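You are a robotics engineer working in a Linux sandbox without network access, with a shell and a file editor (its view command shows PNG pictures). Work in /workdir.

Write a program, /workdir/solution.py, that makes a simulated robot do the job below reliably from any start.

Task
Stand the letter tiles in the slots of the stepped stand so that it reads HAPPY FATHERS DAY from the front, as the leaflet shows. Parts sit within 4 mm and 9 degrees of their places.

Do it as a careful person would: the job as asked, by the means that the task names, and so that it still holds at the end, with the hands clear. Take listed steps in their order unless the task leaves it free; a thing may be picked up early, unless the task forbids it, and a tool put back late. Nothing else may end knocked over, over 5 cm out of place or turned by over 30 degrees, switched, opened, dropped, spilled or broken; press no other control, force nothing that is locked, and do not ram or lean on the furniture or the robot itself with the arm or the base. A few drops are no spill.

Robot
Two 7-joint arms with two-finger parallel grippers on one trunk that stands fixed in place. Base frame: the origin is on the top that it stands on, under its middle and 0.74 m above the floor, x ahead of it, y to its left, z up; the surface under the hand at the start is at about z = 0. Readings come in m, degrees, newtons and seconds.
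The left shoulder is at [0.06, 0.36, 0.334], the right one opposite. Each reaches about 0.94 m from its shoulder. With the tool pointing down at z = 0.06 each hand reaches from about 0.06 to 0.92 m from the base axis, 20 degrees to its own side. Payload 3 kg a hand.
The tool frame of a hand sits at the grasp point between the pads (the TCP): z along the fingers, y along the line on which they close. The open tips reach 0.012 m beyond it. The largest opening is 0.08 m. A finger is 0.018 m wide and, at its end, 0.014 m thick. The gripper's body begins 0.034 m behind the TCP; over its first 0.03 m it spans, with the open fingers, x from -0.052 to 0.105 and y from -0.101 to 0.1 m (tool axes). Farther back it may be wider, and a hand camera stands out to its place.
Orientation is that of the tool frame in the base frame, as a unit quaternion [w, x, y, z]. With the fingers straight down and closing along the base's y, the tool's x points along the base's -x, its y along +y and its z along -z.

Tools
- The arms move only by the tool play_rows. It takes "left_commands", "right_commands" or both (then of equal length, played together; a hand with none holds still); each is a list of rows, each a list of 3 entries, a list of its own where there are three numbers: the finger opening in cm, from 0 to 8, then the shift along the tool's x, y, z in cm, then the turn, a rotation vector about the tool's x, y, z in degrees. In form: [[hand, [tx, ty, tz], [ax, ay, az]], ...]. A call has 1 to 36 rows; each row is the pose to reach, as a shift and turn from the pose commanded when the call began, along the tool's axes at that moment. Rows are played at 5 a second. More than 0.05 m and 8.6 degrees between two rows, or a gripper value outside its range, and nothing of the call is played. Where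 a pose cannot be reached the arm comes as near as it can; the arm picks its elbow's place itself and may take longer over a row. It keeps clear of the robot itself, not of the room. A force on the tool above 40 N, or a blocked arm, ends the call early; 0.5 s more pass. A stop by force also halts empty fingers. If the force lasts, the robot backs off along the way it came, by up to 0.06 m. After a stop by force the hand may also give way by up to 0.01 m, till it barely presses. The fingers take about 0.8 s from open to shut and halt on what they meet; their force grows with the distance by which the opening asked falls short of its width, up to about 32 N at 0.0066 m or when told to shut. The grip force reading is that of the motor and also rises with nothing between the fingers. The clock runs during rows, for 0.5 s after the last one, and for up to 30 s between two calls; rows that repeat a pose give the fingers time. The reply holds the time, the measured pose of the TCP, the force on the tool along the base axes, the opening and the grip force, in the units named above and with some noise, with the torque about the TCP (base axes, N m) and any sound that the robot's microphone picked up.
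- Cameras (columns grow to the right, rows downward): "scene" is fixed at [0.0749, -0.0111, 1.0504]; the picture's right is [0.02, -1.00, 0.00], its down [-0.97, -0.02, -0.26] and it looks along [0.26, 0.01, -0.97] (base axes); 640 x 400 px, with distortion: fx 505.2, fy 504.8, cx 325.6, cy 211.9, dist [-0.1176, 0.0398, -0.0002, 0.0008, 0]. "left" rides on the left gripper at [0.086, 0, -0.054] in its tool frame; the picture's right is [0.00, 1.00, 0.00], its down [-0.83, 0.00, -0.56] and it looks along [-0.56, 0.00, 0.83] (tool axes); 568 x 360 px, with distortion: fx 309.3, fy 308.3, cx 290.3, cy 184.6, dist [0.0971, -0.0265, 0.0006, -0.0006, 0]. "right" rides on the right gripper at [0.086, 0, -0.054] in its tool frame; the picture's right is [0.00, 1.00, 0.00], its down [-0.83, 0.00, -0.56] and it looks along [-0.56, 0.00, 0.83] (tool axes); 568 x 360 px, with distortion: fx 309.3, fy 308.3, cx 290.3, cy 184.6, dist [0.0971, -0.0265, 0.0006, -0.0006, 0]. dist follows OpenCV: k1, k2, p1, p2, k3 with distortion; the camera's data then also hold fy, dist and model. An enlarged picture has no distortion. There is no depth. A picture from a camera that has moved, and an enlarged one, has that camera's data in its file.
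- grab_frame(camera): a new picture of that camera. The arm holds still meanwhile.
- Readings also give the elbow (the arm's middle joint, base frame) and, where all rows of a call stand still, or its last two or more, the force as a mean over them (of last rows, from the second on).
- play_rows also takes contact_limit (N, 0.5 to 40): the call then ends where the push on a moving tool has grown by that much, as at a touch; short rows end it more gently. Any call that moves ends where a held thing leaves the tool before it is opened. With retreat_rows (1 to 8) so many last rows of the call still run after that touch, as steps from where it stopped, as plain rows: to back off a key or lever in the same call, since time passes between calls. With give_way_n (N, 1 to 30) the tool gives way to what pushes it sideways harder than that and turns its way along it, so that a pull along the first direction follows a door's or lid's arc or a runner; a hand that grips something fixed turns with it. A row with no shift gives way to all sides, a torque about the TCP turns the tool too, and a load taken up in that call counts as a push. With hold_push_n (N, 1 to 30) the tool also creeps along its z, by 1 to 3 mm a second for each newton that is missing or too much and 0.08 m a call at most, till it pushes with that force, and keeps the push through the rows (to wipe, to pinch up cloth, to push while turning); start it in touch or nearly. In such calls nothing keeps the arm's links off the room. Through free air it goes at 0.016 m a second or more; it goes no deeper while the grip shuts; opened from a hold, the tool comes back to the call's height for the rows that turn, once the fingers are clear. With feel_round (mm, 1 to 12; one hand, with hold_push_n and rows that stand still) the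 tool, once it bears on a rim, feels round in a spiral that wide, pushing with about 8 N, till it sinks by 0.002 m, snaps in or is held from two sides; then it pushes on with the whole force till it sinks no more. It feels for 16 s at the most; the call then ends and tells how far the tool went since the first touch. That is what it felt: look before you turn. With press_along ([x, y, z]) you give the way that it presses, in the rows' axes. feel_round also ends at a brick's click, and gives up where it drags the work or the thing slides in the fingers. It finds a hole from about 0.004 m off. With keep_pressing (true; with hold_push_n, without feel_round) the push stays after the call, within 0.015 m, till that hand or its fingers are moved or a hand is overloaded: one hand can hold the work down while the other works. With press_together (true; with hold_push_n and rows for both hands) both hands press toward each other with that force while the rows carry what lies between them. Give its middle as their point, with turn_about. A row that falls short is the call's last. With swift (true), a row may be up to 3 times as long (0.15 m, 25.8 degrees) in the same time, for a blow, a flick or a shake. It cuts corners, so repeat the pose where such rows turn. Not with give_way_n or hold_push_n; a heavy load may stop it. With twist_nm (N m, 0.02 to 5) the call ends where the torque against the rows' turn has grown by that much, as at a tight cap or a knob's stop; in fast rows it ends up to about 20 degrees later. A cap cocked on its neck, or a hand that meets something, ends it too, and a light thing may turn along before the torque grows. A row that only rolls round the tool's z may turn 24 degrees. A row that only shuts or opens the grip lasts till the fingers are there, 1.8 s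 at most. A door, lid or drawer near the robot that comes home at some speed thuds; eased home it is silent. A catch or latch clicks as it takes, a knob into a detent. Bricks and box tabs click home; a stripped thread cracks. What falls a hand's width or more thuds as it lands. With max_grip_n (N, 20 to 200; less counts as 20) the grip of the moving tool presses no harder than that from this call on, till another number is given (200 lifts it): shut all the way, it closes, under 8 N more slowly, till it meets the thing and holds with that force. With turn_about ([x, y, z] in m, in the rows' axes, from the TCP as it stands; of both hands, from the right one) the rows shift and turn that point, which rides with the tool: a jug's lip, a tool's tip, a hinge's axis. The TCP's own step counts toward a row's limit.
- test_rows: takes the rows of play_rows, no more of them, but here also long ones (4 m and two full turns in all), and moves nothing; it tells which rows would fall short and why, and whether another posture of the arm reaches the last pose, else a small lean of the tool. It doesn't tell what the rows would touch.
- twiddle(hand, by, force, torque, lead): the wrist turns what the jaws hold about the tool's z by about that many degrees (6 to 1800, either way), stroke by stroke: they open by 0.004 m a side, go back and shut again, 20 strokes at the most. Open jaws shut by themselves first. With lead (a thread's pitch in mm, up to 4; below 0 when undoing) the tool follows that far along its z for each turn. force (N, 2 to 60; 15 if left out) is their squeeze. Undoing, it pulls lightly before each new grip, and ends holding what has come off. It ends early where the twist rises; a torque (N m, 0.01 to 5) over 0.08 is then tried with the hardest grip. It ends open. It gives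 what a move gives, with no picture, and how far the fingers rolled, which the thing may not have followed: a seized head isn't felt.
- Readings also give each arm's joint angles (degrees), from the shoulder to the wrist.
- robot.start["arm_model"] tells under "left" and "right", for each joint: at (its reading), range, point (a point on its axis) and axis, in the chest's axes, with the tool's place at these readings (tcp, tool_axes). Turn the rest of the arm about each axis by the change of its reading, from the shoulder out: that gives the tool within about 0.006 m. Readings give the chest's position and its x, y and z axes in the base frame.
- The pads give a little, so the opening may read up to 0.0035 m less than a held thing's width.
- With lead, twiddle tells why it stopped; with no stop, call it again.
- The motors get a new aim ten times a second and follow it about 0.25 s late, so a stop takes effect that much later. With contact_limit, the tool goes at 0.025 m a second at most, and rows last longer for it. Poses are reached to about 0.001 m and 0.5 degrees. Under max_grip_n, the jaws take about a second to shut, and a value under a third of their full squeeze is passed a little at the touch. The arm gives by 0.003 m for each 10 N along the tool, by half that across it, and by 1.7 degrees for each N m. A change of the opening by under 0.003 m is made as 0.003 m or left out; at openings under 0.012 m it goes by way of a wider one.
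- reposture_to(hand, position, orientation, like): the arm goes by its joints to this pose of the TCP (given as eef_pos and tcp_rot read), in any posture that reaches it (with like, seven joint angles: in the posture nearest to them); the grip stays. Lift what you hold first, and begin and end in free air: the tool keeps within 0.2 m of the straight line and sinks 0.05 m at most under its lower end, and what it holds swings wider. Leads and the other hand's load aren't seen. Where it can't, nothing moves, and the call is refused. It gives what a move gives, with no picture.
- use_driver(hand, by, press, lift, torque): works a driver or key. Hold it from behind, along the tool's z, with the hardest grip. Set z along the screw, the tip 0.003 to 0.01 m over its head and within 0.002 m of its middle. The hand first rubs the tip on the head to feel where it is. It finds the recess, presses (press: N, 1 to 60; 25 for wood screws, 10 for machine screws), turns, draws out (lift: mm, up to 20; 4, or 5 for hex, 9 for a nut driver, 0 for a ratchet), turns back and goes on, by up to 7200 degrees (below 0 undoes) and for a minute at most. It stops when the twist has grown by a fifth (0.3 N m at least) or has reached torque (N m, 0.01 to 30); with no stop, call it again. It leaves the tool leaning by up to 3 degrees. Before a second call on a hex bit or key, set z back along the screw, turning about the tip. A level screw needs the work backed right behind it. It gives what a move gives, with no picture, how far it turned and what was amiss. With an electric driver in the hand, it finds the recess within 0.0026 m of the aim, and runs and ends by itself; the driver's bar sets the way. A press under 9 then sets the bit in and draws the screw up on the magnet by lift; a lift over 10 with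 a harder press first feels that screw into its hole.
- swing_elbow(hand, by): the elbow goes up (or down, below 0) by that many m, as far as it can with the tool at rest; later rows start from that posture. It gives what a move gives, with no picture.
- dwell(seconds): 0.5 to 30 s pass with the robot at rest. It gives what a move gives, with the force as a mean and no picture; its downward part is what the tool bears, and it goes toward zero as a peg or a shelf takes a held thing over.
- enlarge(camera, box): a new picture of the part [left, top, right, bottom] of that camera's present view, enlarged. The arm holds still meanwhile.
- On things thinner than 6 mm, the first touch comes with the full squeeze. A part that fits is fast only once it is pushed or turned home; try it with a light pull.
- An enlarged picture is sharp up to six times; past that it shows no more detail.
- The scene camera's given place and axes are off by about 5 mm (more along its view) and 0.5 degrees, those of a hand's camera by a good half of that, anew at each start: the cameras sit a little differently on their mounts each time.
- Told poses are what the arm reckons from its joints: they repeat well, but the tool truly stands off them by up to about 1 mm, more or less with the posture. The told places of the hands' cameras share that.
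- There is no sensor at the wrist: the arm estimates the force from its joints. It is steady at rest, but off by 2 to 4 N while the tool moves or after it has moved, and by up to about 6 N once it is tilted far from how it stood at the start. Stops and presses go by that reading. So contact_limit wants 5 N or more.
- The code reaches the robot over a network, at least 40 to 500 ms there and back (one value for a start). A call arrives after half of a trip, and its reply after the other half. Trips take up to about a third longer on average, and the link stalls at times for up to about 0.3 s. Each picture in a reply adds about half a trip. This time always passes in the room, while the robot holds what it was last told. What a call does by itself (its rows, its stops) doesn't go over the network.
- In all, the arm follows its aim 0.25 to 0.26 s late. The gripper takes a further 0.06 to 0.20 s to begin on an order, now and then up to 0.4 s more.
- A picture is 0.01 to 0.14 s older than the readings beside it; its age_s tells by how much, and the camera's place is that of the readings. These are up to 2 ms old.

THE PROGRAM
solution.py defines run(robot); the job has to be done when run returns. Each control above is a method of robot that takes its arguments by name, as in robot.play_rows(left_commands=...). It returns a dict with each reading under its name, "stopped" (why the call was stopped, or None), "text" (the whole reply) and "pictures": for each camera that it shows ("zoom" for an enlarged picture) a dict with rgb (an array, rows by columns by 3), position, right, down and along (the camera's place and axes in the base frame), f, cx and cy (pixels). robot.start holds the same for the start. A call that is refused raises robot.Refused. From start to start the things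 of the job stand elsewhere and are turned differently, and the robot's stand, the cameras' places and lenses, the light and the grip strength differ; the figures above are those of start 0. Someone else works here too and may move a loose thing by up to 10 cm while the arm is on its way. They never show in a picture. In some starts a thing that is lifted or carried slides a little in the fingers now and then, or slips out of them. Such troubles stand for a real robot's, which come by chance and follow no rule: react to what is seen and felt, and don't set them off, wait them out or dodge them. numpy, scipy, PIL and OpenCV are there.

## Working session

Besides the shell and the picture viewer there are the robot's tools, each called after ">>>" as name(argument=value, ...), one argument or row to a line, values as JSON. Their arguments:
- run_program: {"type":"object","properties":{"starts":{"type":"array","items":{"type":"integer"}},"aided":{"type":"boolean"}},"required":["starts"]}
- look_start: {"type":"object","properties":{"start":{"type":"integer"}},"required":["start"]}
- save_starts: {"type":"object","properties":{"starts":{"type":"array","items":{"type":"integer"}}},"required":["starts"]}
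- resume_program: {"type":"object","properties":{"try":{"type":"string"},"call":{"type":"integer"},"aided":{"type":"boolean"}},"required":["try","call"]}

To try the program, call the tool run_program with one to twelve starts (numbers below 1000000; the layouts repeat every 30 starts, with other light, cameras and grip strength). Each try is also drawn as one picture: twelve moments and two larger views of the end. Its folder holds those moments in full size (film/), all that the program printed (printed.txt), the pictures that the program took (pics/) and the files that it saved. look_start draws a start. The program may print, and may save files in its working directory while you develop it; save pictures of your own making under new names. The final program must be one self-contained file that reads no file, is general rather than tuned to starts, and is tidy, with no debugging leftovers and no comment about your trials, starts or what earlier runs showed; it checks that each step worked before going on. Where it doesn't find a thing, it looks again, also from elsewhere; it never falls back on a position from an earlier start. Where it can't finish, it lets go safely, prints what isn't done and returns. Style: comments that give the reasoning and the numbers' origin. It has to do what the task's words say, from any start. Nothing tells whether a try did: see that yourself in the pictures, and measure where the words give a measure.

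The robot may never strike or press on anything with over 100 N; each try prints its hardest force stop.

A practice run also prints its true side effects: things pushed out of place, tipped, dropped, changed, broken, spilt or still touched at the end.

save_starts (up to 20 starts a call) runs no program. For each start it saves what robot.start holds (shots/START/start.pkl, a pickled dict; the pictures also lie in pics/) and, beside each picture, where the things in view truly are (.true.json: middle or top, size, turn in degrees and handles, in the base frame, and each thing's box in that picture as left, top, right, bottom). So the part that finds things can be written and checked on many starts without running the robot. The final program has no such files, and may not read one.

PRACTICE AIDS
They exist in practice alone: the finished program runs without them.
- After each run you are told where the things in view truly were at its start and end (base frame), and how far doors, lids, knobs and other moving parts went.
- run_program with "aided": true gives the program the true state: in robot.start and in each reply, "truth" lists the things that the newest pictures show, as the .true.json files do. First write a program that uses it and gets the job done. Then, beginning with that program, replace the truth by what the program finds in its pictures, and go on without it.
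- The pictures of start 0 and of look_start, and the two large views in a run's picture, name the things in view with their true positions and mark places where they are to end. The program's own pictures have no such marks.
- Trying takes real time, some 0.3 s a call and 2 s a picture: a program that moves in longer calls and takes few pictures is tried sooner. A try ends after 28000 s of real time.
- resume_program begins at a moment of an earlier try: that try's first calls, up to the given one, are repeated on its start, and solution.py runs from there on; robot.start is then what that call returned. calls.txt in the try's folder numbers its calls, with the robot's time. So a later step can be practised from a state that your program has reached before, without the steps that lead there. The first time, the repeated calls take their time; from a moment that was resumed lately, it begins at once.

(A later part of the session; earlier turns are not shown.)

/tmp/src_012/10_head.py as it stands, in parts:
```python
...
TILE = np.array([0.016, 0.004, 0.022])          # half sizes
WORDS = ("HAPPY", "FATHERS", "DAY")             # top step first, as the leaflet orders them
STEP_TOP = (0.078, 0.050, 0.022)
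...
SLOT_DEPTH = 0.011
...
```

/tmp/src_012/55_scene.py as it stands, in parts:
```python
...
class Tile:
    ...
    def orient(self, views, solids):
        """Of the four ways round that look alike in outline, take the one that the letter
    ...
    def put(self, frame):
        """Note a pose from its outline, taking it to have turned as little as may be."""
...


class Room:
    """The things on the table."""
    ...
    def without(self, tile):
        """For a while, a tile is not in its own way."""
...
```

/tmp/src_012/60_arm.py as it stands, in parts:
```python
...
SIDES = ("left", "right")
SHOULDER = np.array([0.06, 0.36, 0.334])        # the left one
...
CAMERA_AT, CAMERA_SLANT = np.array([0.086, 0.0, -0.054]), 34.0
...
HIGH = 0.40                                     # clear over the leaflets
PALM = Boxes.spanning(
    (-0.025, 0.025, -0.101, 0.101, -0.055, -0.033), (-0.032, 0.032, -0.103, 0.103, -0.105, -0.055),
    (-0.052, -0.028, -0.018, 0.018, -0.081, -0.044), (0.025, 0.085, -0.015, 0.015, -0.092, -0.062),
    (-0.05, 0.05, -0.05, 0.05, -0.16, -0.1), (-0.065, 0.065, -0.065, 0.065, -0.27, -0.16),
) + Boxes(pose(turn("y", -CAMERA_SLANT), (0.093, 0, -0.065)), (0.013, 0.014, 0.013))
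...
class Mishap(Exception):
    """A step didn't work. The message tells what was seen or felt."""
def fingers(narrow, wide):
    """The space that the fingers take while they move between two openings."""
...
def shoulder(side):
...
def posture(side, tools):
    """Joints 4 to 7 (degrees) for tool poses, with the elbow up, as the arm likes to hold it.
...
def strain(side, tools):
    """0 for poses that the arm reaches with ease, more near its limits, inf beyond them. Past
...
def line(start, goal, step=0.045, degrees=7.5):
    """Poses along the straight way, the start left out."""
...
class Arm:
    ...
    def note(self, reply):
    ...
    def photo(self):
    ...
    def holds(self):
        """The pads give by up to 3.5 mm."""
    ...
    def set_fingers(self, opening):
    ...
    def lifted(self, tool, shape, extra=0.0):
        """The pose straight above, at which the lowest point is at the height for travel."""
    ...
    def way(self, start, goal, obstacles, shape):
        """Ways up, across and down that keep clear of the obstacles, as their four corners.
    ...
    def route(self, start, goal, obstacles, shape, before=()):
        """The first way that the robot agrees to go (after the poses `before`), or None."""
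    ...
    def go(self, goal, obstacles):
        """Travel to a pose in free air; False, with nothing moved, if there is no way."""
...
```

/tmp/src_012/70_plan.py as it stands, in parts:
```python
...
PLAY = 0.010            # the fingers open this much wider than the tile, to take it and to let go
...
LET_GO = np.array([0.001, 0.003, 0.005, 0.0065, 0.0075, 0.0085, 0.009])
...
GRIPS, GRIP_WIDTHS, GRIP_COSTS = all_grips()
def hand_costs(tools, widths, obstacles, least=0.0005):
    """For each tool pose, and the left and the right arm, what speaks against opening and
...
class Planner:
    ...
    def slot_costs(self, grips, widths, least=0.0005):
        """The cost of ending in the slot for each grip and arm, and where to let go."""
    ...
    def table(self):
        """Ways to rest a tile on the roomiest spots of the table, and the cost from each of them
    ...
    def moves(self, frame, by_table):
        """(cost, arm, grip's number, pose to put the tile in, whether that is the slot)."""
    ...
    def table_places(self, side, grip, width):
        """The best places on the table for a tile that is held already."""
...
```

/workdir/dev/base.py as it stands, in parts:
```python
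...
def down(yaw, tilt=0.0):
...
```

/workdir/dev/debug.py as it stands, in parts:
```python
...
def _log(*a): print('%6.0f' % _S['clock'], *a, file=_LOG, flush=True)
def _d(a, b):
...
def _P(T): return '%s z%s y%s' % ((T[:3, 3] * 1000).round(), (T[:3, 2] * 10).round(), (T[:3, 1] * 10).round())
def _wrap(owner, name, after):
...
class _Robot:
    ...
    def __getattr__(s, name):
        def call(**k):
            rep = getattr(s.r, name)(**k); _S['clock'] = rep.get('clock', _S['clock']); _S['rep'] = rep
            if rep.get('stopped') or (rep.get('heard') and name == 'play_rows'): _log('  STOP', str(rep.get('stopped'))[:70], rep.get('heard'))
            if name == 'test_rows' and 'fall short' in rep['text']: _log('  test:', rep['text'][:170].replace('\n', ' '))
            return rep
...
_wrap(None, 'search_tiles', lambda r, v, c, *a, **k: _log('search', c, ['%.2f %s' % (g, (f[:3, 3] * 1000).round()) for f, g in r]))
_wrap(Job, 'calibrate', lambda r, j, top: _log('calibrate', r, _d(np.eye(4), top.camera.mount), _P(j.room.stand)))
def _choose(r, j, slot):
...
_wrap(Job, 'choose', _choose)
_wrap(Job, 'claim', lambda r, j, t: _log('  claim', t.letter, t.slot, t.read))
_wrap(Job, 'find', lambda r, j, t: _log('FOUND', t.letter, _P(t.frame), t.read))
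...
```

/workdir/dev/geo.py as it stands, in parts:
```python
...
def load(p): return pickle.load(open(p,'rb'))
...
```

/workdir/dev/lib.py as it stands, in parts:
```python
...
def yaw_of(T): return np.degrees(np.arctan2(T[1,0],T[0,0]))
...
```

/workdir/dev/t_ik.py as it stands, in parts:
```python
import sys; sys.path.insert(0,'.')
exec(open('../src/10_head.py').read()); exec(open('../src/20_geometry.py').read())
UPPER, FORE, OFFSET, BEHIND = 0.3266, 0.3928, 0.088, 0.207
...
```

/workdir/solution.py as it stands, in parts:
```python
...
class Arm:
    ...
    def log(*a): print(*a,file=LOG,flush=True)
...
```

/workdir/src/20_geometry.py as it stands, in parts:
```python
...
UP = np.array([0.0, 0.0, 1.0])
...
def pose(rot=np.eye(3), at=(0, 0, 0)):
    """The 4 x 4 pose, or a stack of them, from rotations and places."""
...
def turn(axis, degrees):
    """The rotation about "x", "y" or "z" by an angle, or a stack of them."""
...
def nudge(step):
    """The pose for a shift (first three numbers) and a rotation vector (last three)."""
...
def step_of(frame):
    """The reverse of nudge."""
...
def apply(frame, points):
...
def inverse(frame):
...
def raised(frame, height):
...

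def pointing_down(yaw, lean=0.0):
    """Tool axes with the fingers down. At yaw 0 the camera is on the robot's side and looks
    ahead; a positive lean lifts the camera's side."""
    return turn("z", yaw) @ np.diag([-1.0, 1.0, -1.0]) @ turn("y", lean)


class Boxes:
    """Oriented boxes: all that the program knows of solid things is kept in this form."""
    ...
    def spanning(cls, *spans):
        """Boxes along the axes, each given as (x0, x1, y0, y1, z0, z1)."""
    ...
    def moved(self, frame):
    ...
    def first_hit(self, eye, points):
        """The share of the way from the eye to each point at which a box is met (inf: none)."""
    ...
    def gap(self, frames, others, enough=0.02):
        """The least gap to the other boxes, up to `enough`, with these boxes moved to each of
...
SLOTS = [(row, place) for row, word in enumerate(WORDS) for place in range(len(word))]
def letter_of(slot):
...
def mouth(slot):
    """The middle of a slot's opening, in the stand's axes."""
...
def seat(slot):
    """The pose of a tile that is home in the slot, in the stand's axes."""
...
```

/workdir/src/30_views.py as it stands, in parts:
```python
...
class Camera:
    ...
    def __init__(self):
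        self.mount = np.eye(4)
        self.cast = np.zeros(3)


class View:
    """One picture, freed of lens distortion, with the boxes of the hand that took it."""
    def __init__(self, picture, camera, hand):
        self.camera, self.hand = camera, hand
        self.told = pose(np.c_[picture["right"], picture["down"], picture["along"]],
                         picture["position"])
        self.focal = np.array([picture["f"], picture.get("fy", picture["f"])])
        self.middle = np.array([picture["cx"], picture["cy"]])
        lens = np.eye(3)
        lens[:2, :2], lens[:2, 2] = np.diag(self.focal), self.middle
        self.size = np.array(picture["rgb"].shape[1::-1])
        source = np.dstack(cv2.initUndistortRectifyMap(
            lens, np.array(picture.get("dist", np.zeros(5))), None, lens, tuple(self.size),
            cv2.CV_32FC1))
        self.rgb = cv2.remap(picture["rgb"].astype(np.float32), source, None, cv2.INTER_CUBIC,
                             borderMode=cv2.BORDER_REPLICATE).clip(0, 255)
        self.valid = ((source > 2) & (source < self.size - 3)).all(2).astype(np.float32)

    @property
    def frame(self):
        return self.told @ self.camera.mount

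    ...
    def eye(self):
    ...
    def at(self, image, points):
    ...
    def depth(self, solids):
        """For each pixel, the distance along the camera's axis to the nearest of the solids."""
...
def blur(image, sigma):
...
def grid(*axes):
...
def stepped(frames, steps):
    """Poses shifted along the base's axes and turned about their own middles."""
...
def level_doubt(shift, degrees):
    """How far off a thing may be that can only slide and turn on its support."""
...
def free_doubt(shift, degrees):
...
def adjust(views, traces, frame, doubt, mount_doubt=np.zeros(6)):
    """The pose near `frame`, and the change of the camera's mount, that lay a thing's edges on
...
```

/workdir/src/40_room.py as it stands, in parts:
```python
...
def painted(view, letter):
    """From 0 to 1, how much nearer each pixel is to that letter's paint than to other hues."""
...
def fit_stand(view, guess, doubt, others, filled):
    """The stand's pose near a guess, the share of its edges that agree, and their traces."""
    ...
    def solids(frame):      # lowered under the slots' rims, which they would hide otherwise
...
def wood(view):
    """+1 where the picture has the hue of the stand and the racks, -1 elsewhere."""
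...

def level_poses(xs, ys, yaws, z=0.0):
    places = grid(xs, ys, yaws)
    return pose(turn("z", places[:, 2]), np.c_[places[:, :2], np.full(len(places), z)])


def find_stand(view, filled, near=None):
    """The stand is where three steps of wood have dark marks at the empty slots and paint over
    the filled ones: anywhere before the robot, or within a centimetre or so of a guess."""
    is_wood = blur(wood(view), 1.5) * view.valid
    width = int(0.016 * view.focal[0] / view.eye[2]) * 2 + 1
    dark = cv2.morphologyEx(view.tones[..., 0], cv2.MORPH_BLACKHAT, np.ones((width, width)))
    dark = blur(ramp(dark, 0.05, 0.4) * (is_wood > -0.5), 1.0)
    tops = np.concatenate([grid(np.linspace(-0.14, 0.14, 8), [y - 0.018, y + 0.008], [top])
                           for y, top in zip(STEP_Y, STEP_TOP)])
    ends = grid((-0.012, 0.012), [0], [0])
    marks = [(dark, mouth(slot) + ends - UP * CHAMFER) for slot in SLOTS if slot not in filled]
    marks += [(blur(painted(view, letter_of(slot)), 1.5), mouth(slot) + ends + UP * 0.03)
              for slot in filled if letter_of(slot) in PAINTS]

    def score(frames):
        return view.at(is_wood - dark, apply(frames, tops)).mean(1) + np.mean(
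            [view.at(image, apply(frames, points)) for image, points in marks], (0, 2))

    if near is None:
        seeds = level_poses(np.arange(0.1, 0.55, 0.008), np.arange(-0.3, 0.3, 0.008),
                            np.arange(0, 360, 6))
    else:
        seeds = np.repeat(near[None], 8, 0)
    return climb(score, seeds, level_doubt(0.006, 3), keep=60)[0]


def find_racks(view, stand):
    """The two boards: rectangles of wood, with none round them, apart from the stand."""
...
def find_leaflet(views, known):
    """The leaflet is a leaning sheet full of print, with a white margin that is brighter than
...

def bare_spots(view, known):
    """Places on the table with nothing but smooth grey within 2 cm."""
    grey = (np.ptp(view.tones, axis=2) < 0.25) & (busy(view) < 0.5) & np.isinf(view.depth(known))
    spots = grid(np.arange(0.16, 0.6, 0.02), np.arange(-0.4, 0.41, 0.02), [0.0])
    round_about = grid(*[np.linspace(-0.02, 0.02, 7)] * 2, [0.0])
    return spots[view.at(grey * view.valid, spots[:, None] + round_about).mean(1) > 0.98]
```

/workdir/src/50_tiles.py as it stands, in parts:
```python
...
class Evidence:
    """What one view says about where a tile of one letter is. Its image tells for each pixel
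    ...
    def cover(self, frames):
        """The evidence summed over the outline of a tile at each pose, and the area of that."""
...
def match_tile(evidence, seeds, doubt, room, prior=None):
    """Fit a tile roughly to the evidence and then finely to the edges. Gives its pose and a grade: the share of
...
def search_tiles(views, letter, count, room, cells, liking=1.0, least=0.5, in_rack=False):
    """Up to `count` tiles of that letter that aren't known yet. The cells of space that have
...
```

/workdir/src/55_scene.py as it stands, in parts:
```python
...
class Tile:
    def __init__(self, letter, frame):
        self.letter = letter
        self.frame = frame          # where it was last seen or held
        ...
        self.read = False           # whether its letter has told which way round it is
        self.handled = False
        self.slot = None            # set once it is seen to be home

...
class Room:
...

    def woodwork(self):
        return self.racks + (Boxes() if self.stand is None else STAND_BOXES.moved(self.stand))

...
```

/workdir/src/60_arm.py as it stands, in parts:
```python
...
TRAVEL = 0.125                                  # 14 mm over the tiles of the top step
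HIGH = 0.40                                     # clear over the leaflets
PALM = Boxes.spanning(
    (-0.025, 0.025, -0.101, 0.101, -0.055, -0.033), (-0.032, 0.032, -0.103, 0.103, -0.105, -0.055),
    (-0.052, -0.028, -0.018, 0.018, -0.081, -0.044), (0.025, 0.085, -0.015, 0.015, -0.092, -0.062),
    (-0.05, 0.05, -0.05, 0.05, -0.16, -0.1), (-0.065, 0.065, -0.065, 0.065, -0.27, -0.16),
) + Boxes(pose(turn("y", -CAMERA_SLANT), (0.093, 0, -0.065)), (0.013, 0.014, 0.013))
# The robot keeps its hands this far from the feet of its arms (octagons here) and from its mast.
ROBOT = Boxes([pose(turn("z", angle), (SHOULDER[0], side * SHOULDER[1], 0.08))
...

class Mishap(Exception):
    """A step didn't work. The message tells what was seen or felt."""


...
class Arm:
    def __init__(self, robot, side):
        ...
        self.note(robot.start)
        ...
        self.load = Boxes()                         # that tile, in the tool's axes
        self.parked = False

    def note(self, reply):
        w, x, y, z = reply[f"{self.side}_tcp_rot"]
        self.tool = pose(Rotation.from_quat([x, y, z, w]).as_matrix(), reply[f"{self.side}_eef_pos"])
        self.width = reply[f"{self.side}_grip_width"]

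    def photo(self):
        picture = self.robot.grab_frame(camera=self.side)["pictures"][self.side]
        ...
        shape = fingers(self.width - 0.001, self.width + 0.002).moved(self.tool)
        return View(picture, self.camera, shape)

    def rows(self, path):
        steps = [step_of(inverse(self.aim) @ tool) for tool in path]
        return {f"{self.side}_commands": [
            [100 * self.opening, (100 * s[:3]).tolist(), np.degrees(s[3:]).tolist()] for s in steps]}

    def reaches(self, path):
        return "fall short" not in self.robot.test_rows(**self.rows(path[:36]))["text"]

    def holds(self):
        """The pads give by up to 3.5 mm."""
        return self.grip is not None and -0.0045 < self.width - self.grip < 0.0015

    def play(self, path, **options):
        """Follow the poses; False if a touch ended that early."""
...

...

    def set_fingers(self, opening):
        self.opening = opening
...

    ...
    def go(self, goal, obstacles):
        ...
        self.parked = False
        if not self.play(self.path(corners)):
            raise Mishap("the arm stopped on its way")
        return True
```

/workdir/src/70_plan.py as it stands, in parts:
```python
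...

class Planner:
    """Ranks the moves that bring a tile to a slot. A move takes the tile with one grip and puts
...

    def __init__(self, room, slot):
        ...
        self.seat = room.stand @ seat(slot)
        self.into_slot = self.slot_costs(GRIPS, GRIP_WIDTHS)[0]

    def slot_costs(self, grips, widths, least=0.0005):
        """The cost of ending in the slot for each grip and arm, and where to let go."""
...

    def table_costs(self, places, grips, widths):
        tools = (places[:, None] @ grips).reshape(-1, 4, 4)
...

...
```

View /tmp/o.png

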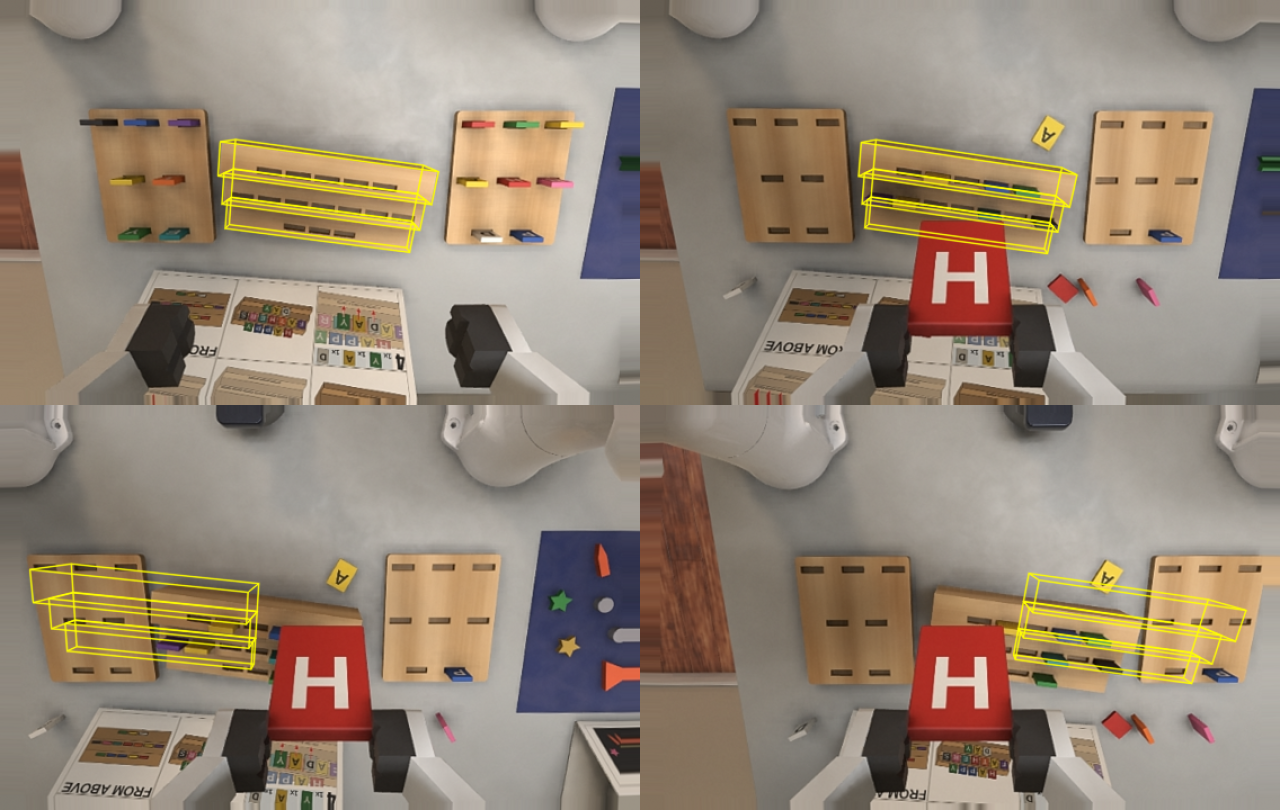

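```bash
cd /workdir; python3 - <<'E'
# ---------------- room
p='src/40_room.py'; s=open(p).read()
s=s.replace('''def find_stand(view, filled, near=None):''','''def find_stand(view, filled, others, near=None):''')
s=s.replace('''    is_wood = blur(wood(view), 1.5) * view.valid
    width = int(0.016''','''    free = view.valid * np.isinf(view.depth(others + view.hand))
    is_wood = blur(wood(view), 1.5) * free
    width = int(0.016''')
s=s.replace('''(is_wood > -0.5), 1.0)''','''(is_wood > -0.5) * free, 1.0)''')
s=s.replace('''blur(painted(view, letter_of(slot)), 1.5)''','''blur(painted(view, letter_of(slot)) * free, 1.5)''')
s=s.replace('''np.arange(0.1, 0.55, 0.008), np.arange(-0.3, 0.3, 0.008),''','''np.arange(0.1, 0.6, 0.008), np.arange(-0.32, 0.32, 0.008),''')
s=s.replace('''np.repeat(near[None], 8, 0)''','''np.repeat(levelled(near)[None], 8, 0)''')
s=s.replace('''def level_poses(''','''def levelled(frame):
    return pose(turn("z", yaw_of(frame[:3, 0])), frame[:3, 3] * [1, 1, 0])


def level_poses(''')
s=s.replace('''def bare_spots(view, known):
    """Places on the table with nothing but smooth grey within 2 cm."""''','''def bare_spots(view, known, across):
    """Places on the table, between two values of y, with nothing but smooth grey within 2 cm."""''')
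s=s.replace("np.arange(-0.4, 0.41, 0.02)","np.arange(*across, 0.02)")
open(p,'w').write(s)
p='src/20_geometry.py'; s=open(p).read()
s=s.replace('''def pointing_down(''','''def yaw_of(way):
    return np.degrees(np.arctan2(way[1], way[0]))


def pointing_down(''')
open(p,'w').write(s)
# ---------------- arm
p='src/60_arm.py'; s=open(p).read()
s=s.replace('''HIGH = 0.40                                     # clear over the leaflets
''','''HIGH = 0.40                                     # clear over the leaflets
READY = np.array([0.38, 0.06, HIGH])            # where the left hand starts its moves
PARK = np.array([0.28, 0.74, HIGH])             # and its place out of the other's way
''')
a=s.index('# The robot keeps its hands'); b=s.index('class Mishap')
s=s[:a]+'''# The robot keeps its hands this far from the columns of its arms (octagons here) and its mast.
ROBOT = Boxes([pose(turn("z", angle), (SHOULDER[0], side * SHOULDER[1], 0.2))
               for angle in (0, 45, 90, 135) for side in (-1, 1)],
              [(0.115, 0.0476, 0.2)] * 8) + Boxes.spanning((-0.1, 0.06, -0.06, 0.06, 0, 1.0))


'''+s[b:]
s=s.replace('''        self.width = reply[f"{self.side}_grip_width"]
''','''        self.width = reply[f"{self.side}_grip_width"]
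        self.twist = abs(reply[f"{self.side}_joint angles"][2])      # 0 with the elbow up
''')
a=s.index('    def rows(self'); b=s.index('    def reaches')
s=s[:a]+'''    def rows(self, path):
        rows, turned = [], np.zeros(3)
        for step in (step_of(inverse(self.aim) @ tool) for tool in path):
            # Past half a turn, the rotation vector goes on growing instead of jumping round.
            longer = step[3:] * (1 - 2 * np.pi / max(np.linalg.norm(step[3:]), 1e-9))
            turned = min(step[3:], longer, key=lambda vector: np.linalg.norm(vector - turned))
            rows.append([100 * self.opening, (100 * step[:3]).tolist(), np.degrees(turned).tolist()])
        return {f"{self.side}_commands": rows}

'''+s[b:]
a=s.index('    def play(self'); b=s.index('    def set_fingers')
s=s[:a]+'''    def arrive(self, reply, goal):
        """Take in the reply to a move; whether the hand got to its goal."""
        self.note(reply)
        far, angle = difference(self.tool, goal)
        arrived = not reply["stopped"] and far < 0.003 and angle < 2
        # Rows count from the commanded pose, which isn't told. Each arrival scatters by
        # 0.3 mm about it, so half of a miss is put down to a wrong idea of that pose.
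        self.aim = goal @ nudge(step_of(inverse(goal) @ self.tool) / 2) if arrived else self.tool
        if self.grip and ("left the tool" in (reply["stopped"] or "") or not self.holds()):
            self.grip = None
            raise Mishap("the tile left the fingers")
        return arrived

    def play(self, path, **options):
        """Follow the poses; False if that ended early. A call turns by 150 degrees at most."""
        parts = [path[first:first + 20] for first in range(0, len(path), 20)]
        return all(self.arrive(self.robot.play_rows(**self.rows(part), **options), part[-1])
                   for part in parts)

    def feel(self, *goals, limit=7):
        """Go straight to the poses, ready to stop at a touch. The force reading is off by up to
        4 N in motion, so the limit can't be much lower. At 11 mm a second even the bare palm
        meets wood softly."""
        path = [line(a, b, 0.0022, 2) for a, b in zip((self.aim,) + goals, goals)]
        return self.play(np.concatenate(path), contact_limit=limit)

'''+s[b:]
s=s.replace('''        self.parked = False
        if not self.play(self.path(corners)):
            raise Mishap("the arm stopped on its way")
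        return True
''','''        if not self.play(self.path(corners)):
            raise Mishap("the arm stopped on its way")
        return True

    def unwind(self, place):
        """Straight moves let the elbow drift, till the arm is caught between its joints' ends.
        This rises high and goes by the joints to READY or PARK, with the elbow up again."""
        mirror = np.sign(shoulder(self.side))
        goal = pose(pointing_down(0), place * mirror)
        if self.aim[2, 3] < HIGH - 0.02:
            up = self.lifted(self.aim, self.shape())
            # An arm that is stretched far out can only rise while it draws in.
            tops = [raised(up, HIGH - up[2, 3]) for _ in range(3)]
            for top, share in zip(tops, (0, 0.3, 0.7)):
                top[:2, 3] += share * (READY * mirror - top[:3, 3])[:2]
            paths = [np.r_[line(self.aim, up), line(up, top)] for top in tops]
            self.play(next(filter(self.reaches, paths), paths[0]))
        if self.tool[2, 3] < HIGH - 0.07:       # on its way by the joints the tool may sink 5 cm
            raise Mishap(f"the {self.side} arm has no way out")
        q4, _, q6, q7 = posture(self.side, goal[None])[:, 0]
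        x, y, z, w = Rotation.from_matrix(goal[:3, :3]).as_quat()
        self.arrive(self.robot.reposture_to(
            hand=self.side, position=goal[:3, 3].tolist(), orientation=[w, x, y, z],
            like=np.array([-yaw_of(place - SHOULDER), -20, 0, q4, 0, q6, q7]).tolist()), goal)
        self.parked = place is PARK
''')
open(p,'w').write(s)
# ---------------- plan
p='src/70_plan.py'; s=open(p).read()
a=s.index('    def slot_costs'); b=s.index('    def table_costs')
s=s[:a]+s[b:]
s=s.replace('''class Planner:''','''def slot_costs(home, grips, widths, obstacles, least=0.0005):
    """For each grip and arm, the cost of putting a tile at its home pose, and where to let go."""
    tools = (raised(home, LET_GO)[:, None] @ grips).reshape(-1, 4, 4)
    costs = hand_costs(tools, np.tile(widths, len(LET_GO)), obstacles, least)
    costs = costs.reshape(len(LET_GO), -1, 2) + 0.6 * (LET_GO / LET_GO[-1])[:, None, None] ** 2
    return costs.min(0), LET_GO[costs.argmin(0)]


class Planner:''')
s=s.replace("self.slot_costs(GRIPS, GRIP_WIDTHS)[0]","slot_costs(self.seat, GRIPS, GRIP_WIDTHS, self.obstacles)[0]")
open(p,'w').write(s)
E
cat > src/80_job.py <<'E'

# -------------------------------------------------------------------------------------- the job

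# Every other slot of a row comes first, while the fingers have room on both sides of it.
ORDER = sorted(SLOTS, key=lambda slot: (slot[0], slot[1] % 2, slot[1]))
MIDDLE = np.array([0.38, 0.0, 0.0])             # of the part of the table that both arms reach
# How far a tile may be off what is expected: at rest, in the fingers, and just after letting go.
AT_REST = np.array([0.003, 0.003, 0.0005, 0.02, 0.02, 0.08])
IN_HAND = np.array([0.0007, 0.0007, 0.003, 0.04, 0.04, 0.02])
LET_FALL = np.array([0.001, 0.001, 0.002, 0.04, 0.04, 0.04])


class Job:
    def __init__(self, robot):
        self.robot, self.room = robot, Room()
        self.arms = [Arm(robot, side) for side in SIDES]
        self.arm = self.arms[1]

    # ---- looking

    def use(self, arm):
        """One arm works at a time, from a good posture, while the other is parked."""
        for other in self.arms:
            if other is not arm and not other.parked:
                other.unwind(PARK)
        self.arm = arm
        if arm.parked or arm.twist > 25:
            arm.unwind(READY)

    def look(self, target, distance, yaw=0.0, slant=25.0, either=True):
        """A view of the target, along about that yaw and that many degrees off straight down.
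        The other arm takes it if this one can't."""
        options = grid(np.arange(-180, 180, 15), np.arange(5, 60, 8), (1, 1.2, 1.5))
        yaws, slants = yaw + options[:, 0], options[:, 1]
        rots = pointing_down(yaws, CAMERA_SLANT - slants)
        eyes = target - rots @ turn("y", -CAMERA_SLANT)[:, 2] * distance * options[:, 2:]
        tools, obstacles = pose(rots, eyes - rots @ CAMERA_AT), self.room.obstacles()
        costs = abs(options[:, 0]) / 45 + abs(slants - slant) / 20 + 3 * (options[:, 2] - 1)
        costs += 2 * np.isfinite(self.room.woodwork().first_hit(target + 0.002 * UP, eyes))
        for arm in sorted(self.arms, key=lambda arm: arm is not self.arm)[:1 + either]:
            total = costs + strain(arm.side, tools)
            total[arm.shape().gap(tools, obstacles) < 0.02] = np.inf
            for _ in range(8):
                best = total.argmin()
                if total[best] == np.inf:
                    break
                self.use(arm)
                if arm.go(tools[best], obstacles):
                    return arm.photo()
                total[np.linalg.norm(eyes - eyes[best], axis=1) < 0.05] = np.inf
        raise Mishap("no arm can look at that place")

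    def others(self):
        """What may hide a part of the stand, or be taken for one."""
        loose = [tile.frame for tile in self.room.tiles if tile.resting and not tile.slot]
        return (self.room.leaflet + self.room.racks + Boxes(loose, [TILE] * len(loose))
                + self.arm.load.moved(self.arm.tool))

    def locate_stand(self):
        """Find the stand anew from high above, wherever it is; gives that view."""
        filled = self.room.filled()
        for shift in ((0, 0, 0), (0.08, 0.06, 0), (0.08, -0.06, 0), (-0.06, 0, 0)):
            view = self.look(MIDDLE + shift, 0.56, slant=13, either=False)
            stand, share, _ = fit_stand(view, find_stand(view, filled, self.others()),
                                        level_doubt(0.004, 2), self.others(), filled)
            if share > 0.55:
                self.room.move_stand(stand)
                return view
        raise Mishap("the stand isn't to be seen")

    def track_stand(self, view):
        """Take the stand as this close view shows it, errors of the arm's posture and all, so
        that they cancel against those of a tile in the same view. False if it has gone."""
        room, doubt = self.room, np.array([0.001, 0.001, 0.0003, 0.002, 0.002, 0.006])
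        guess = levelled(room.stand)
        for _ in range(2):
            stand, share, _ = fit_stand(view, guess, doubt, self.others(), room.filled())
            if share > 0.65:
                room.move_stand(stand)
                return True
            guess = find_stand(view, room.filled(), self.others(), room.stand)
        return False

    def calibrate(self, top):
        """The camera sits some millimetres off its told place. Its true place is the one that
        makes the stand come out the same from all sides. False if the views don't agree."""
        stand, views, traces = self.room.stand, [top], []
        inward = -np.sign(shoulder(self.arm.side)[1])
        # Views that all aimed at one point would leave the camera's roll open.
        for along, yaw, slant in ((0.1, -45, 20), (-0.1, -45, 20), (-0.08, 45, 35), (0.08, 135, 15)):
            target = apply(stand, np.array([[along, 0, STEP_TOP[1]]]))[0]
            views.append(self.look(target, 0.29, inward * yaw, slant, False))
        for view in views:
            traces += fit_stand(view, find_stand(view, (), self.others(), stand),
                                free_doubt(0.005, 0.5), self.others(), ())[2]
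        stand, change, share = adjust(views, traces, stand, level_doubt(0.01, 2),
                                      free_doubt(0.004, 0.4))
        if share > 0.8:
            top.camera.mount = top.camera.mount @ change
            self.room.move_stand(stand)
        return share > 0.8

    def map_table(self, top):
        room = self.room
        for shift in (0, 0.15, -0.15):
            racks = find_racks(top, room.stand)
            ahead = self.look(MIDDLE + (0.18, shift, 0.08), 0.45, slant=29, either=False)
            leaflet = find_leaflet([top, ahead], room.woodwork() + racks)
            if leaflet is not None and len(racks.frames) == 2:
                break
            top = self.locate_stand()
        else:
            raise Mishap("the racks and the leaflet aren't to be seen")
        room.racks, room.leaflet = racks, leaflet
        # Other things stand beside the racks and behind the leaflet: the hands keep high there.
        room.unseen = Boxes.spanning((-0.1, 0.9, racks.corners()[:, 1].max() + 0.12, 0.9, 0, 0.28),
                                     (leaflet.corners()[:, 0].max(), 0.9, -0.9, 0.9, 0, 0.6))
        # Beyond the racks the table may end.
        room.spots = bare_spots(top, room.solids(), np.sort(racks.frames[:, 1, 3]) + (-0.04, 0.04))

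    def survey(self):
        """Calibrate both cameras, and find everything. Each looks at the rack across from it."""
        room, views = self.room, []
        for arm in self.arms[::-1]:
            self.use(arm)
            for _ in range(3):
                top = self.locate_stand()
                if not len(room.racks.frames):
                    self.map_table(top)
                if self.calibrate(top):
                    break
            else:
                raise Mishap("the views of the stand don't agree")
            inward = -np.sign(shoulder(arm.side)[1])
            rack = max(room.racks.frames[:, :3, 3], key=lambda place: inward * place[1])
            views += [self.look(rack + 0.02 * UP, 0.3, inward * yaw, slant, False)
                      for yaw, slant in ((45, 30), (110, 20))]
        cells = grid(np.arange(-0.1, 0.1, 0.004), np.arange(-0.085, 0.085, 0.004), (0.025, 0.038))
        cells = apply(room.racks.frames, cells).reshape(-1, 3)
        letters = "".join(WORDS)
        for letter in sorted(set(letters), reverse=True):
            found = search_tiles(views, letter, letters.count(letter), room, cells, in_rack=True)
            for number in range(letters.count(letter)):
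                # Until its letter is read, a tile is taken to stand upright and face the robot.
                tile = Tile(letter, pose(turn("z", -90), MIDDLE))
                tile.resting = number < len(found)
                if tile.resting:
                    tile.put(found[number][0])
                    tile.orient(views, room.solids())
                room.tiles.append(tile)

    def find(self, tile):
        """Look for a tile that isn't where it was: round there first, then all over the table."""
        room, last = self.room, tile.frame[:3, 3] * [1, 1, 0]
        tile.searches += 1
        places = grid((0.22, 0.42), (-0.3, 0, 0.3), [0])
        for place in [last, *sorted(places, key=lambda place: np.linalg.norm(place - last))]:
            views = [self.look(place, 0.34, yaw, 15) for yaw in (-60, 60)]
            cells = place + grid(*[np.arange(-0.2, 0.2, 0.006)] * 2, np.arange(0.005, 0.12, 0.006))
            liking = 0.3 + np.exp(-((cells - last)[:, :2] ** 2).sum(1) / 0.12 ** 2)
            for frame, _ in search_tiles(views, tile.letter, 2, room, cells, liking, 0.3):
                top = frame[:3, 3] + UP * (abs(frame[2, :3]) @ TILE)
                views = [self.look(top, 0.18, yaw, 28) for yaw in (-100, 0, 100)]
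                cells = frame[:3, 3] + grid(*[np.arange(-0.03, 0.03, 0.004)] * 3)
                for frame, _ in search_tiles(views, tile.letter, 1, room, cells):
                    tile.put(frame)
                    tile.read, tile.searches = False, 0
                    tile.orient(views, room.solids())
                    tile.resting = tile.handled = True
                    return
        raise Mishap(f"the {tile.letter} isn't to be seen")

    def see(self, tile, view, doubt, lifts=(0,)):
        """Refine a tile's pose in a view; False if it isn't there. It may be higher or lower.
        A view that shows next to nothing of its place changes nothing."""
        with self.room.without(tile):
            distance = np.linalg.norm(view.eye - tile.frame[:3, 3])
            evidence = Evidence(view, tile.letter, self.room, distance)
            if evidence.cover(tile.frame[None])[1] < 0.00015:
                return True
            seeds = raised(tile.frame, np.repeat(lifts, 6 // len(lifts)))
            frame, grade = match_tile([evidence], seeds, doubt, self.room, tile.frame)
            if grade > 0.5:
                tile.frame = frame
                tile.orient([view], self.room.solids())
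        return grade > 0.5

    def claim(self, tile):
        """Count a tile as home if it sits in a slot for its letter, and the letter has been seen
        to be the right way round. A jammed tile or one on the rim is 5 mm or more too high."""
        slot = self.room.slot_at(tile)
        if slot and not tile.read:
            view = self.look(tile.frame[:3, 3] + 0.01 * UP, 0.18, yaw_of(self.room.stand[:3, 1]), 30)
            self.track_stand(view)
            tile.resting = self.see(tile, view, LET_FALL)
            slot = tile.resting and self.room.slot_at(tile)
        if slot:
            tile.slot, tile.frame = slot, self.room.stand @ seat(slot)

    def inspect(self):
        """Look over the stand from the front, a half at a time. A tile that isn't home any more
        loses its claim; True if none did."""
        room, before = self.room, len(self.room.filled())
        for half in (-1, 1):
            for _ in range(2):
                target = apply(room.stand, np.array([[half * 0.06, 0, STEP_TOP[2] + 0.04]]))[0]
                view = self.look(target, 0.22, yaw_of(room.stand[:3, 1]), 35)
                if self.track_stand(view):
                    break
                self.locate_stand()
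            for tile in room.tiles:
                if tile.slot and (mouth(tile.slot)[0] > 0) == (half > 0):
                    tile.resting = self.see(tile, view, LET_FALL)
                    tile.slot = room.slot_at(tile) if tile.resting else None
        return len(room.filled()) == before

    # ---- handling

    def choose(self, slot):
        """A tile for the slot and its next move, as the robot has agreed to make it."""
        options = []
        for tile in self.room.tiles:
            if tile.letter == letter_of(slot) and tile.resting and not tile.slot:
                with self.room.without(tile):
                    planner = Planner(self.room, slot)
                direct = min([move[0] for move in planner.moves(tile.frame, False)], default=np.inf)
                # A tile that is on its way goes on. Of two that can go straight to the slot the
                # more awkward is taken, as later slots are harder to get at.
                options.append(((not tile.handled, direct > 3.3, -min(direct, 3.3)), tile, planner))
        options.sort(key=lambda option: option[0])
        for by_table in (False, True):
            for _, tile, planner in options:
                refused = []
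                for cost, side, grip, place, into_slot in planner.moves(
                        tile.frame, by_table or tile.handled):
                    if len(refused) == 30 or cost > 3.6 and not (by_table or tile.handled):
                        break
                    ends = tile.frame @ GRIPS[grip], raised(place, 0.009) @ GRIPS[grip]
                    if any(side == other and far < 0.004 and angle < 5 for other, tool in refused
                           for far, angle in (difference(tool, end) for end in ends)):
                        continue
                    problem = self.rehearse(self.arms[side], ends, GRIP_WIDTHS[grip], planner)
                    if problem is None:
                        return tile, planner, self.arms[side], grip, place, into_slot
                    refused.append((side, problem))
        return None

    def rehearse(self, arm, ends, width, planner):
        """None if the robot agrees to go to both poses in turn; else the one it won't go to."""
        self.use(arm)
        start, before, shape = arm.aim, [], PALM + fingers(width, width + PLAY)
        for end in ends:
            corners = arm.route(start, end, planner.obstacles, shape, before)
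            if corners is None:
                return end
            start, before = end, arm.path(corners, 0.15, 45)
        return None

    def pick(self, tile, planner, grip):
        arm, width = self.arm, GRIP_WIDTHS[grip]
        arm.opening = 0.06
        if not arm.go(raised(tile.frame @ GRIPS[grip], 0.06), self.room.obstacles()):
            raise Mishap("the hand can't get over the tile")
        before = tile.frame
        if not self.see(tile, arm.photo(), AT_REST):
            tile.resting = False
            raise Mishap(f"the {tile.letter} isn't where it was")
        tool = tile.frame @ GRIPS[grip]
        costs = hand_costs(tool[None], np.array([width]), planner.obstacles, -0.0005)
        if difference(before, tile.frame)[1] > 90 or np.isinf(costs).all():
            raise Mishap(f"the {tile.letter} needs another grip")
        arm.opening = width + PLAY
        tile.resting, tile.handled = False, True
        if not arm.feel(raised(tool, 0.055), tool):
            raise Mishap(f"the hand met something on its way to the {tile.letter}")
        arm.set_fingers(0)
        arm.grip = width
        if not arm.holds():
            arm.grip = None
            raise Mishap(f"the fingers closed to {1000 * arm.width:.0f} mm on the {tile.letter}")
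        # The fingers push the tile to their middle and square to their pads.
        held = inverse(arm.tool) @ tile.frame
        axis = held[:3, abs(held[1, :3]).argmax()]
        held = stepped(held, np.r_[0, -held[1, 3], 0, np.cross(axis * np.sign(axis[1]), (0, 1, 0))])
        arm.load = Boxes(held, TILE)
        if not arm.feel(raised(arm.aim, 0.012), limit=15):
            raise Mishap(f"the {tile.letter} is caught")

    def measure(self, tile, view):
        """Find how the tile sits in the fingers now. It slides downward, if at all."""
        arm = self.arm
        for doubt in (IN_HAND, free_doubt(0.003, 12)):
            tile.frame = arm.tool @ arm.load.frames[0]
            if self.see(tile, view, doubt, (0, -0.004, -0.008)):
                arm.load = Boxes(inverse(arm.tool) @ tile.frame, TILE)
                return True
        return False

    def insert(self, tile, slot):
        """Put the held tile into the slot and let go; False if this grip can't do that."""
        arm, room, side = self.arm, self.room, self.arms.index(self.arm)
        # After a touch on the rim the tile is tried a little to the front and to the back.
        offsets, arrived = [0, 0.0008, -0.0008, 0], False
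        for _ in range(12):
            grip, home = inverse(arm.load.frames[0]), room.stand @ seat(slot)
            costs, let_go = slot_costs(home, grip[None], np.array([arm.grip]), room.obstacles(), -0.001)
            if costs[0, side] == np.inf or not offsets:
                return False
            home = home @ pose(at=(0, offsets[0], 0))
            near = raised(home, SLOT_DEPTH + 0.004) @ grip
            if not arrived:
                # First from the height of travel, where it does no harm if the stand has moved.
                if not arm.go(arm.lifted(raised(near, 0.02), arm.shape()), room.obstacles()):
                    return False
            elif difference(arm.tool, near)[0] > 0.006:
                arm.feel(raised(near, max(0.002, arm.aim[2, 3] - near[2, 3])), near)
            else:
                arm.feel(near, raised(home, let_go[0, side]) @ grip, limit=6)
                height = (arm.tool @ arm.load.frames[0] - home)[2, 3]
                if height < max(let_go[0, side] + 0.0012, SLOT_DEPTH / 2):
                    self.track_stand(self.release(tile, home))
                    return True
                offsets.pop(0)
                arm.play(line(arm.aim, near, 0.005))
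            view = arm.photo()
            if not self.measure(tile, view):
                return False
            arrived = self.track_stand(view)
            if not arrived:
                self.locate_stand()
        return False

    def set_down(self, tile, places):
        """Stand or lay the held tile on the first of these places that the arm can get to."""
        arm, obstacles = self.arm, self.room.obstacles()
        for place in places:
            tool = place @ inverse(arm.load.frames[0])
            if (arm.route(arm.aim, tool, obstacles, arm.shape())
                    and arm.go(raised(tool, 0.03), obstacles)):
                break
        else:
            raise Mishap(f"there is no place to set the {tile.letter} down")
        self.measure(tile, arm.photo())
        tool = place @ inverse(arm.load.frames[0])
        arm.feel(raised(tool, 0.02), raised(tool, -0.0005), limit=6)
        self.release(tile, place)

    def release(self, tile, place):
        """Let go, back off and see that the tile has stayed; gives that view."""
        arm = self.arm
        width, arm.grip, arm.load = arm.grip, None, Boxes()
        tile.frame = place
        arm.set_fingers(width + PLAY)
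        arm.play(line(arm.aim, raised(arm.aim, 0.02), 0.01))
        arm.opening = 0.06
        arm.play(line(arm.aim, raised(arm.aim, 0.045)))
        view = arm.photo()
        tile.resting = self.see(tile, view, LET_FALL, (0, 0.005))
        if not tile.resting:
            raise Mishap(f"the {tile.letter} didn't stay where it was put")
        return view

    def withdraw(self, tile):
        """After a mishap: open the hand and rise. A tile that is still held is first lowered
        till it touches something."""
        arm = self.arm
        with contextlib.suppress(Mishap):
            if arm.grip:
                arm.feel(raised(arm.aim, -arm.shape().moved(arm.aim).corners()[:, 2].min()), limit=6)
        if len(arm.load.frames):
            tile.frame = arm.tool @ arm.load.frames[0]
        arm.grip, arm.load = None, Boxes()
        arm.set_fingers(min(0.08, max(arm.opening, arm.width + PLAY)))
        arm.play(line(arm.aim, arm.lifted(arm.aim, arm.shape()), 0.02))

    def move(self, slot, tile, planner, arm, grip, place, into_slot):
        """Take the tile into the slot or, as planned or failing that, to the table."""
        origin = tile.frame
        self.pick(tile, planner, grip)
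        with contextlib.suppress(Mishap):
            if into_slot and self.insert(tile, slot):
                return
        if not arm.grip:
            raise Mishap(f"the {tile.letter} is neither in the slot nor in the fingers")
        places = Planner(self.room, slot).table_places(
            self.arms.index(arm), inverse(arm.load.frames[0]), arm.grip) if into_slot else [place]
        self.set_down(tile, [*places[:20], origin])

    def advance(self, slot):
        """Take one step toward filling the slot; False if there is none."""
        # A lost tile is an unknown obstacle, so it comes first whatever its letter.
        tile = next((t for t in self.room.tiles if not t.resting and t.searches < 2), None)
        if tile:
            self.find(tile)
        else:
            choice = self.choose(slot)
            if choice is None:
                return False
            tile = choice[0]
            try:
                self.move(slot, *choice)
            except (Mishap, self.robot.Refused):
                self.withdraw(tile)
                raise
        self.claim(tile)
        return True

    def fill(self):
        """Go through the empty slots. Each drop or regrasp takes two or three more steps."""
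        for slot in ORDER:
            for _ in range(12):
                try:
                    if slot in self.room.filled() or not self.advance(slot):
                        break
                except (Mishap, self.robot.Refused) as trouble:
                    print(f"{WORDS[slot[0]]}, letter {slot[1] + 1}: {trouble}")

    def work(self):
        self.survey()
        for _ in range(4):
            self.fill()
            if self.inspect() and len(self.room.filled()) == len(SLOTS):
                return


def run(robot):
    job = Job(robot)
    for step in (job.work, lambda: job.arm.unwind(PARK)):
        try:
            step()
        except (Mishap, robot.Refused) as trouble:
            print("Stopped:", trouble)
    missing = [f"{letter_of(slot)} of {WORDS[slot[0]]}" for slot in SLOTS
               if slot not in job.room.filled()]
    print("Not in place: " + ", ".join(missing) if missing else "The stand reads " + " ".join(WORDS))
E
python3 - <<'E'
p='/workdir/src/55_scene.py'; s=open(p).read()
s=s.replace('''        self.handled = False
''','''        self.handled = False        # whether it has left its rack
        self.searches = 0           # how often it has been looked for in vain
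''')
s=s.replace('''    def woodwork(self):''','''    def move_stand(self, stand):
        self.stand = stand
        for tile in self.tiles:
            if tile.slot:
                tile.frame = stand @ seat(tile.slot)

    def slot_at(self, tile):
        """The slot for its letter in which a tile sits, if any. It may lean by 8 degrees there."""
        for slot in SLOTS:
            far, angle = difference(tile.frame, self.stand @ seat(slot))
            if letter_of(slot) == tile.letter and far < 0.003 and angle < 9:
                return slot
        return None

    def woodwork(self):''')
open(p,'w').write(s)
p='/workdir/src/60_arm.py'; s=open(p).read()
s=s.replace('''        return View(picture, self.camera, shape)
''','''        return View(picture, self.camera, shape)
''')
open(p,'w').write(s)
p='/workdir/src/30_views.py'; s=open(p).read()
s=s.replace('''        self.mount = np.eye(4)
        self.cast = np.zeros(3)
''','''        self.mount, self.cast = np.eye(4), None
''')
s=s.replace('''.all(2).astype(np.float32)
''','''.all(2).astype(np.float32)
        if camera.cast is None:         # most of its first picture is the grey table
            tones = np.log(blur(self.rgb, 2) + 1).reshape(-1, 3)
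            camera.cast = np.median(tones - tones[:, 1:2], 0)
''',1)
open(p,'w').write(s)
p='/workdir/dev/debug.py'; s=open(p).read()
s=s.replace('''            if name == 'test_rows' and''','''            if name == 'play_rows' and 'short' in rep['text'] : _log('  SHORT', rep['text'][max(0, rep['text'].find('short') - 80):][:260].replace('\\n', ' '))
            if name == 'test_rows' and''')
s=s.replace('''_wrap(Job, 'claim',''','''_wrap(Job, 'inspect', lambda r, j: _log('INSPECT', r))
_wrap(Job, 'claim',''')
s=s.replace("_log('calibrate', r, _d(np.eye(4), top.camera.mount), _P(j.room.stand))","_log('calibrate', r, _d(np.eye(4), top.camera.mount), _P(j.room.stand), 'yaw %.2f' % yaw_of(j.room.stand[:3, 0]))")
s=s.replace("            rep = getattr(s.r, name)(**k);","            try: rep = getattr(s.r, name)(**k)\n            except s.Refused as e: _log('  REFUSED', name, e); raise\n           ")
open(p,'w').write(s)
E
sed -i '/^def yaw_of/d' dev/lib.py; sh dev/build.sh; python3 -c "import sys; sys.path.insert(0,'/workdir'); import os; os.chdir('/tmp'); import solution"; sed -n '14,24p' dev/debug.py
```

```text
1682 solution.py
        r = f(*a, **k); after(r, *a, **k); return r
    setattr(owner, name, g) if owner else globals().__setitem__(name, g)
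class _Robot:
    def __init__(s, r): s.r = r; s.start = r.start; s.Refused = r.Refused
    def __getattr__(s, name):
        def call(**k):
            try: rep = getattr(s.r, name)(**k)
            except s.Refused as e: _log('  REFUSED', name, e); raise
            _S['clock'] = rep.get('clock', _S['clock']); _S['rep'] = rep
            if rep.get('stopped') or (rep.get('heard') and name == 'play_rows'): _log('  STOP', str(rep.get('stopped'))[:70], rep.get('heard'))
            if name == 'play_rows' and 'short' in rep['text'] : _log('  SHORT', rep['text'][max(0, rep['text'].find('short') - 80):][:260].replace('\n', ' '))
```

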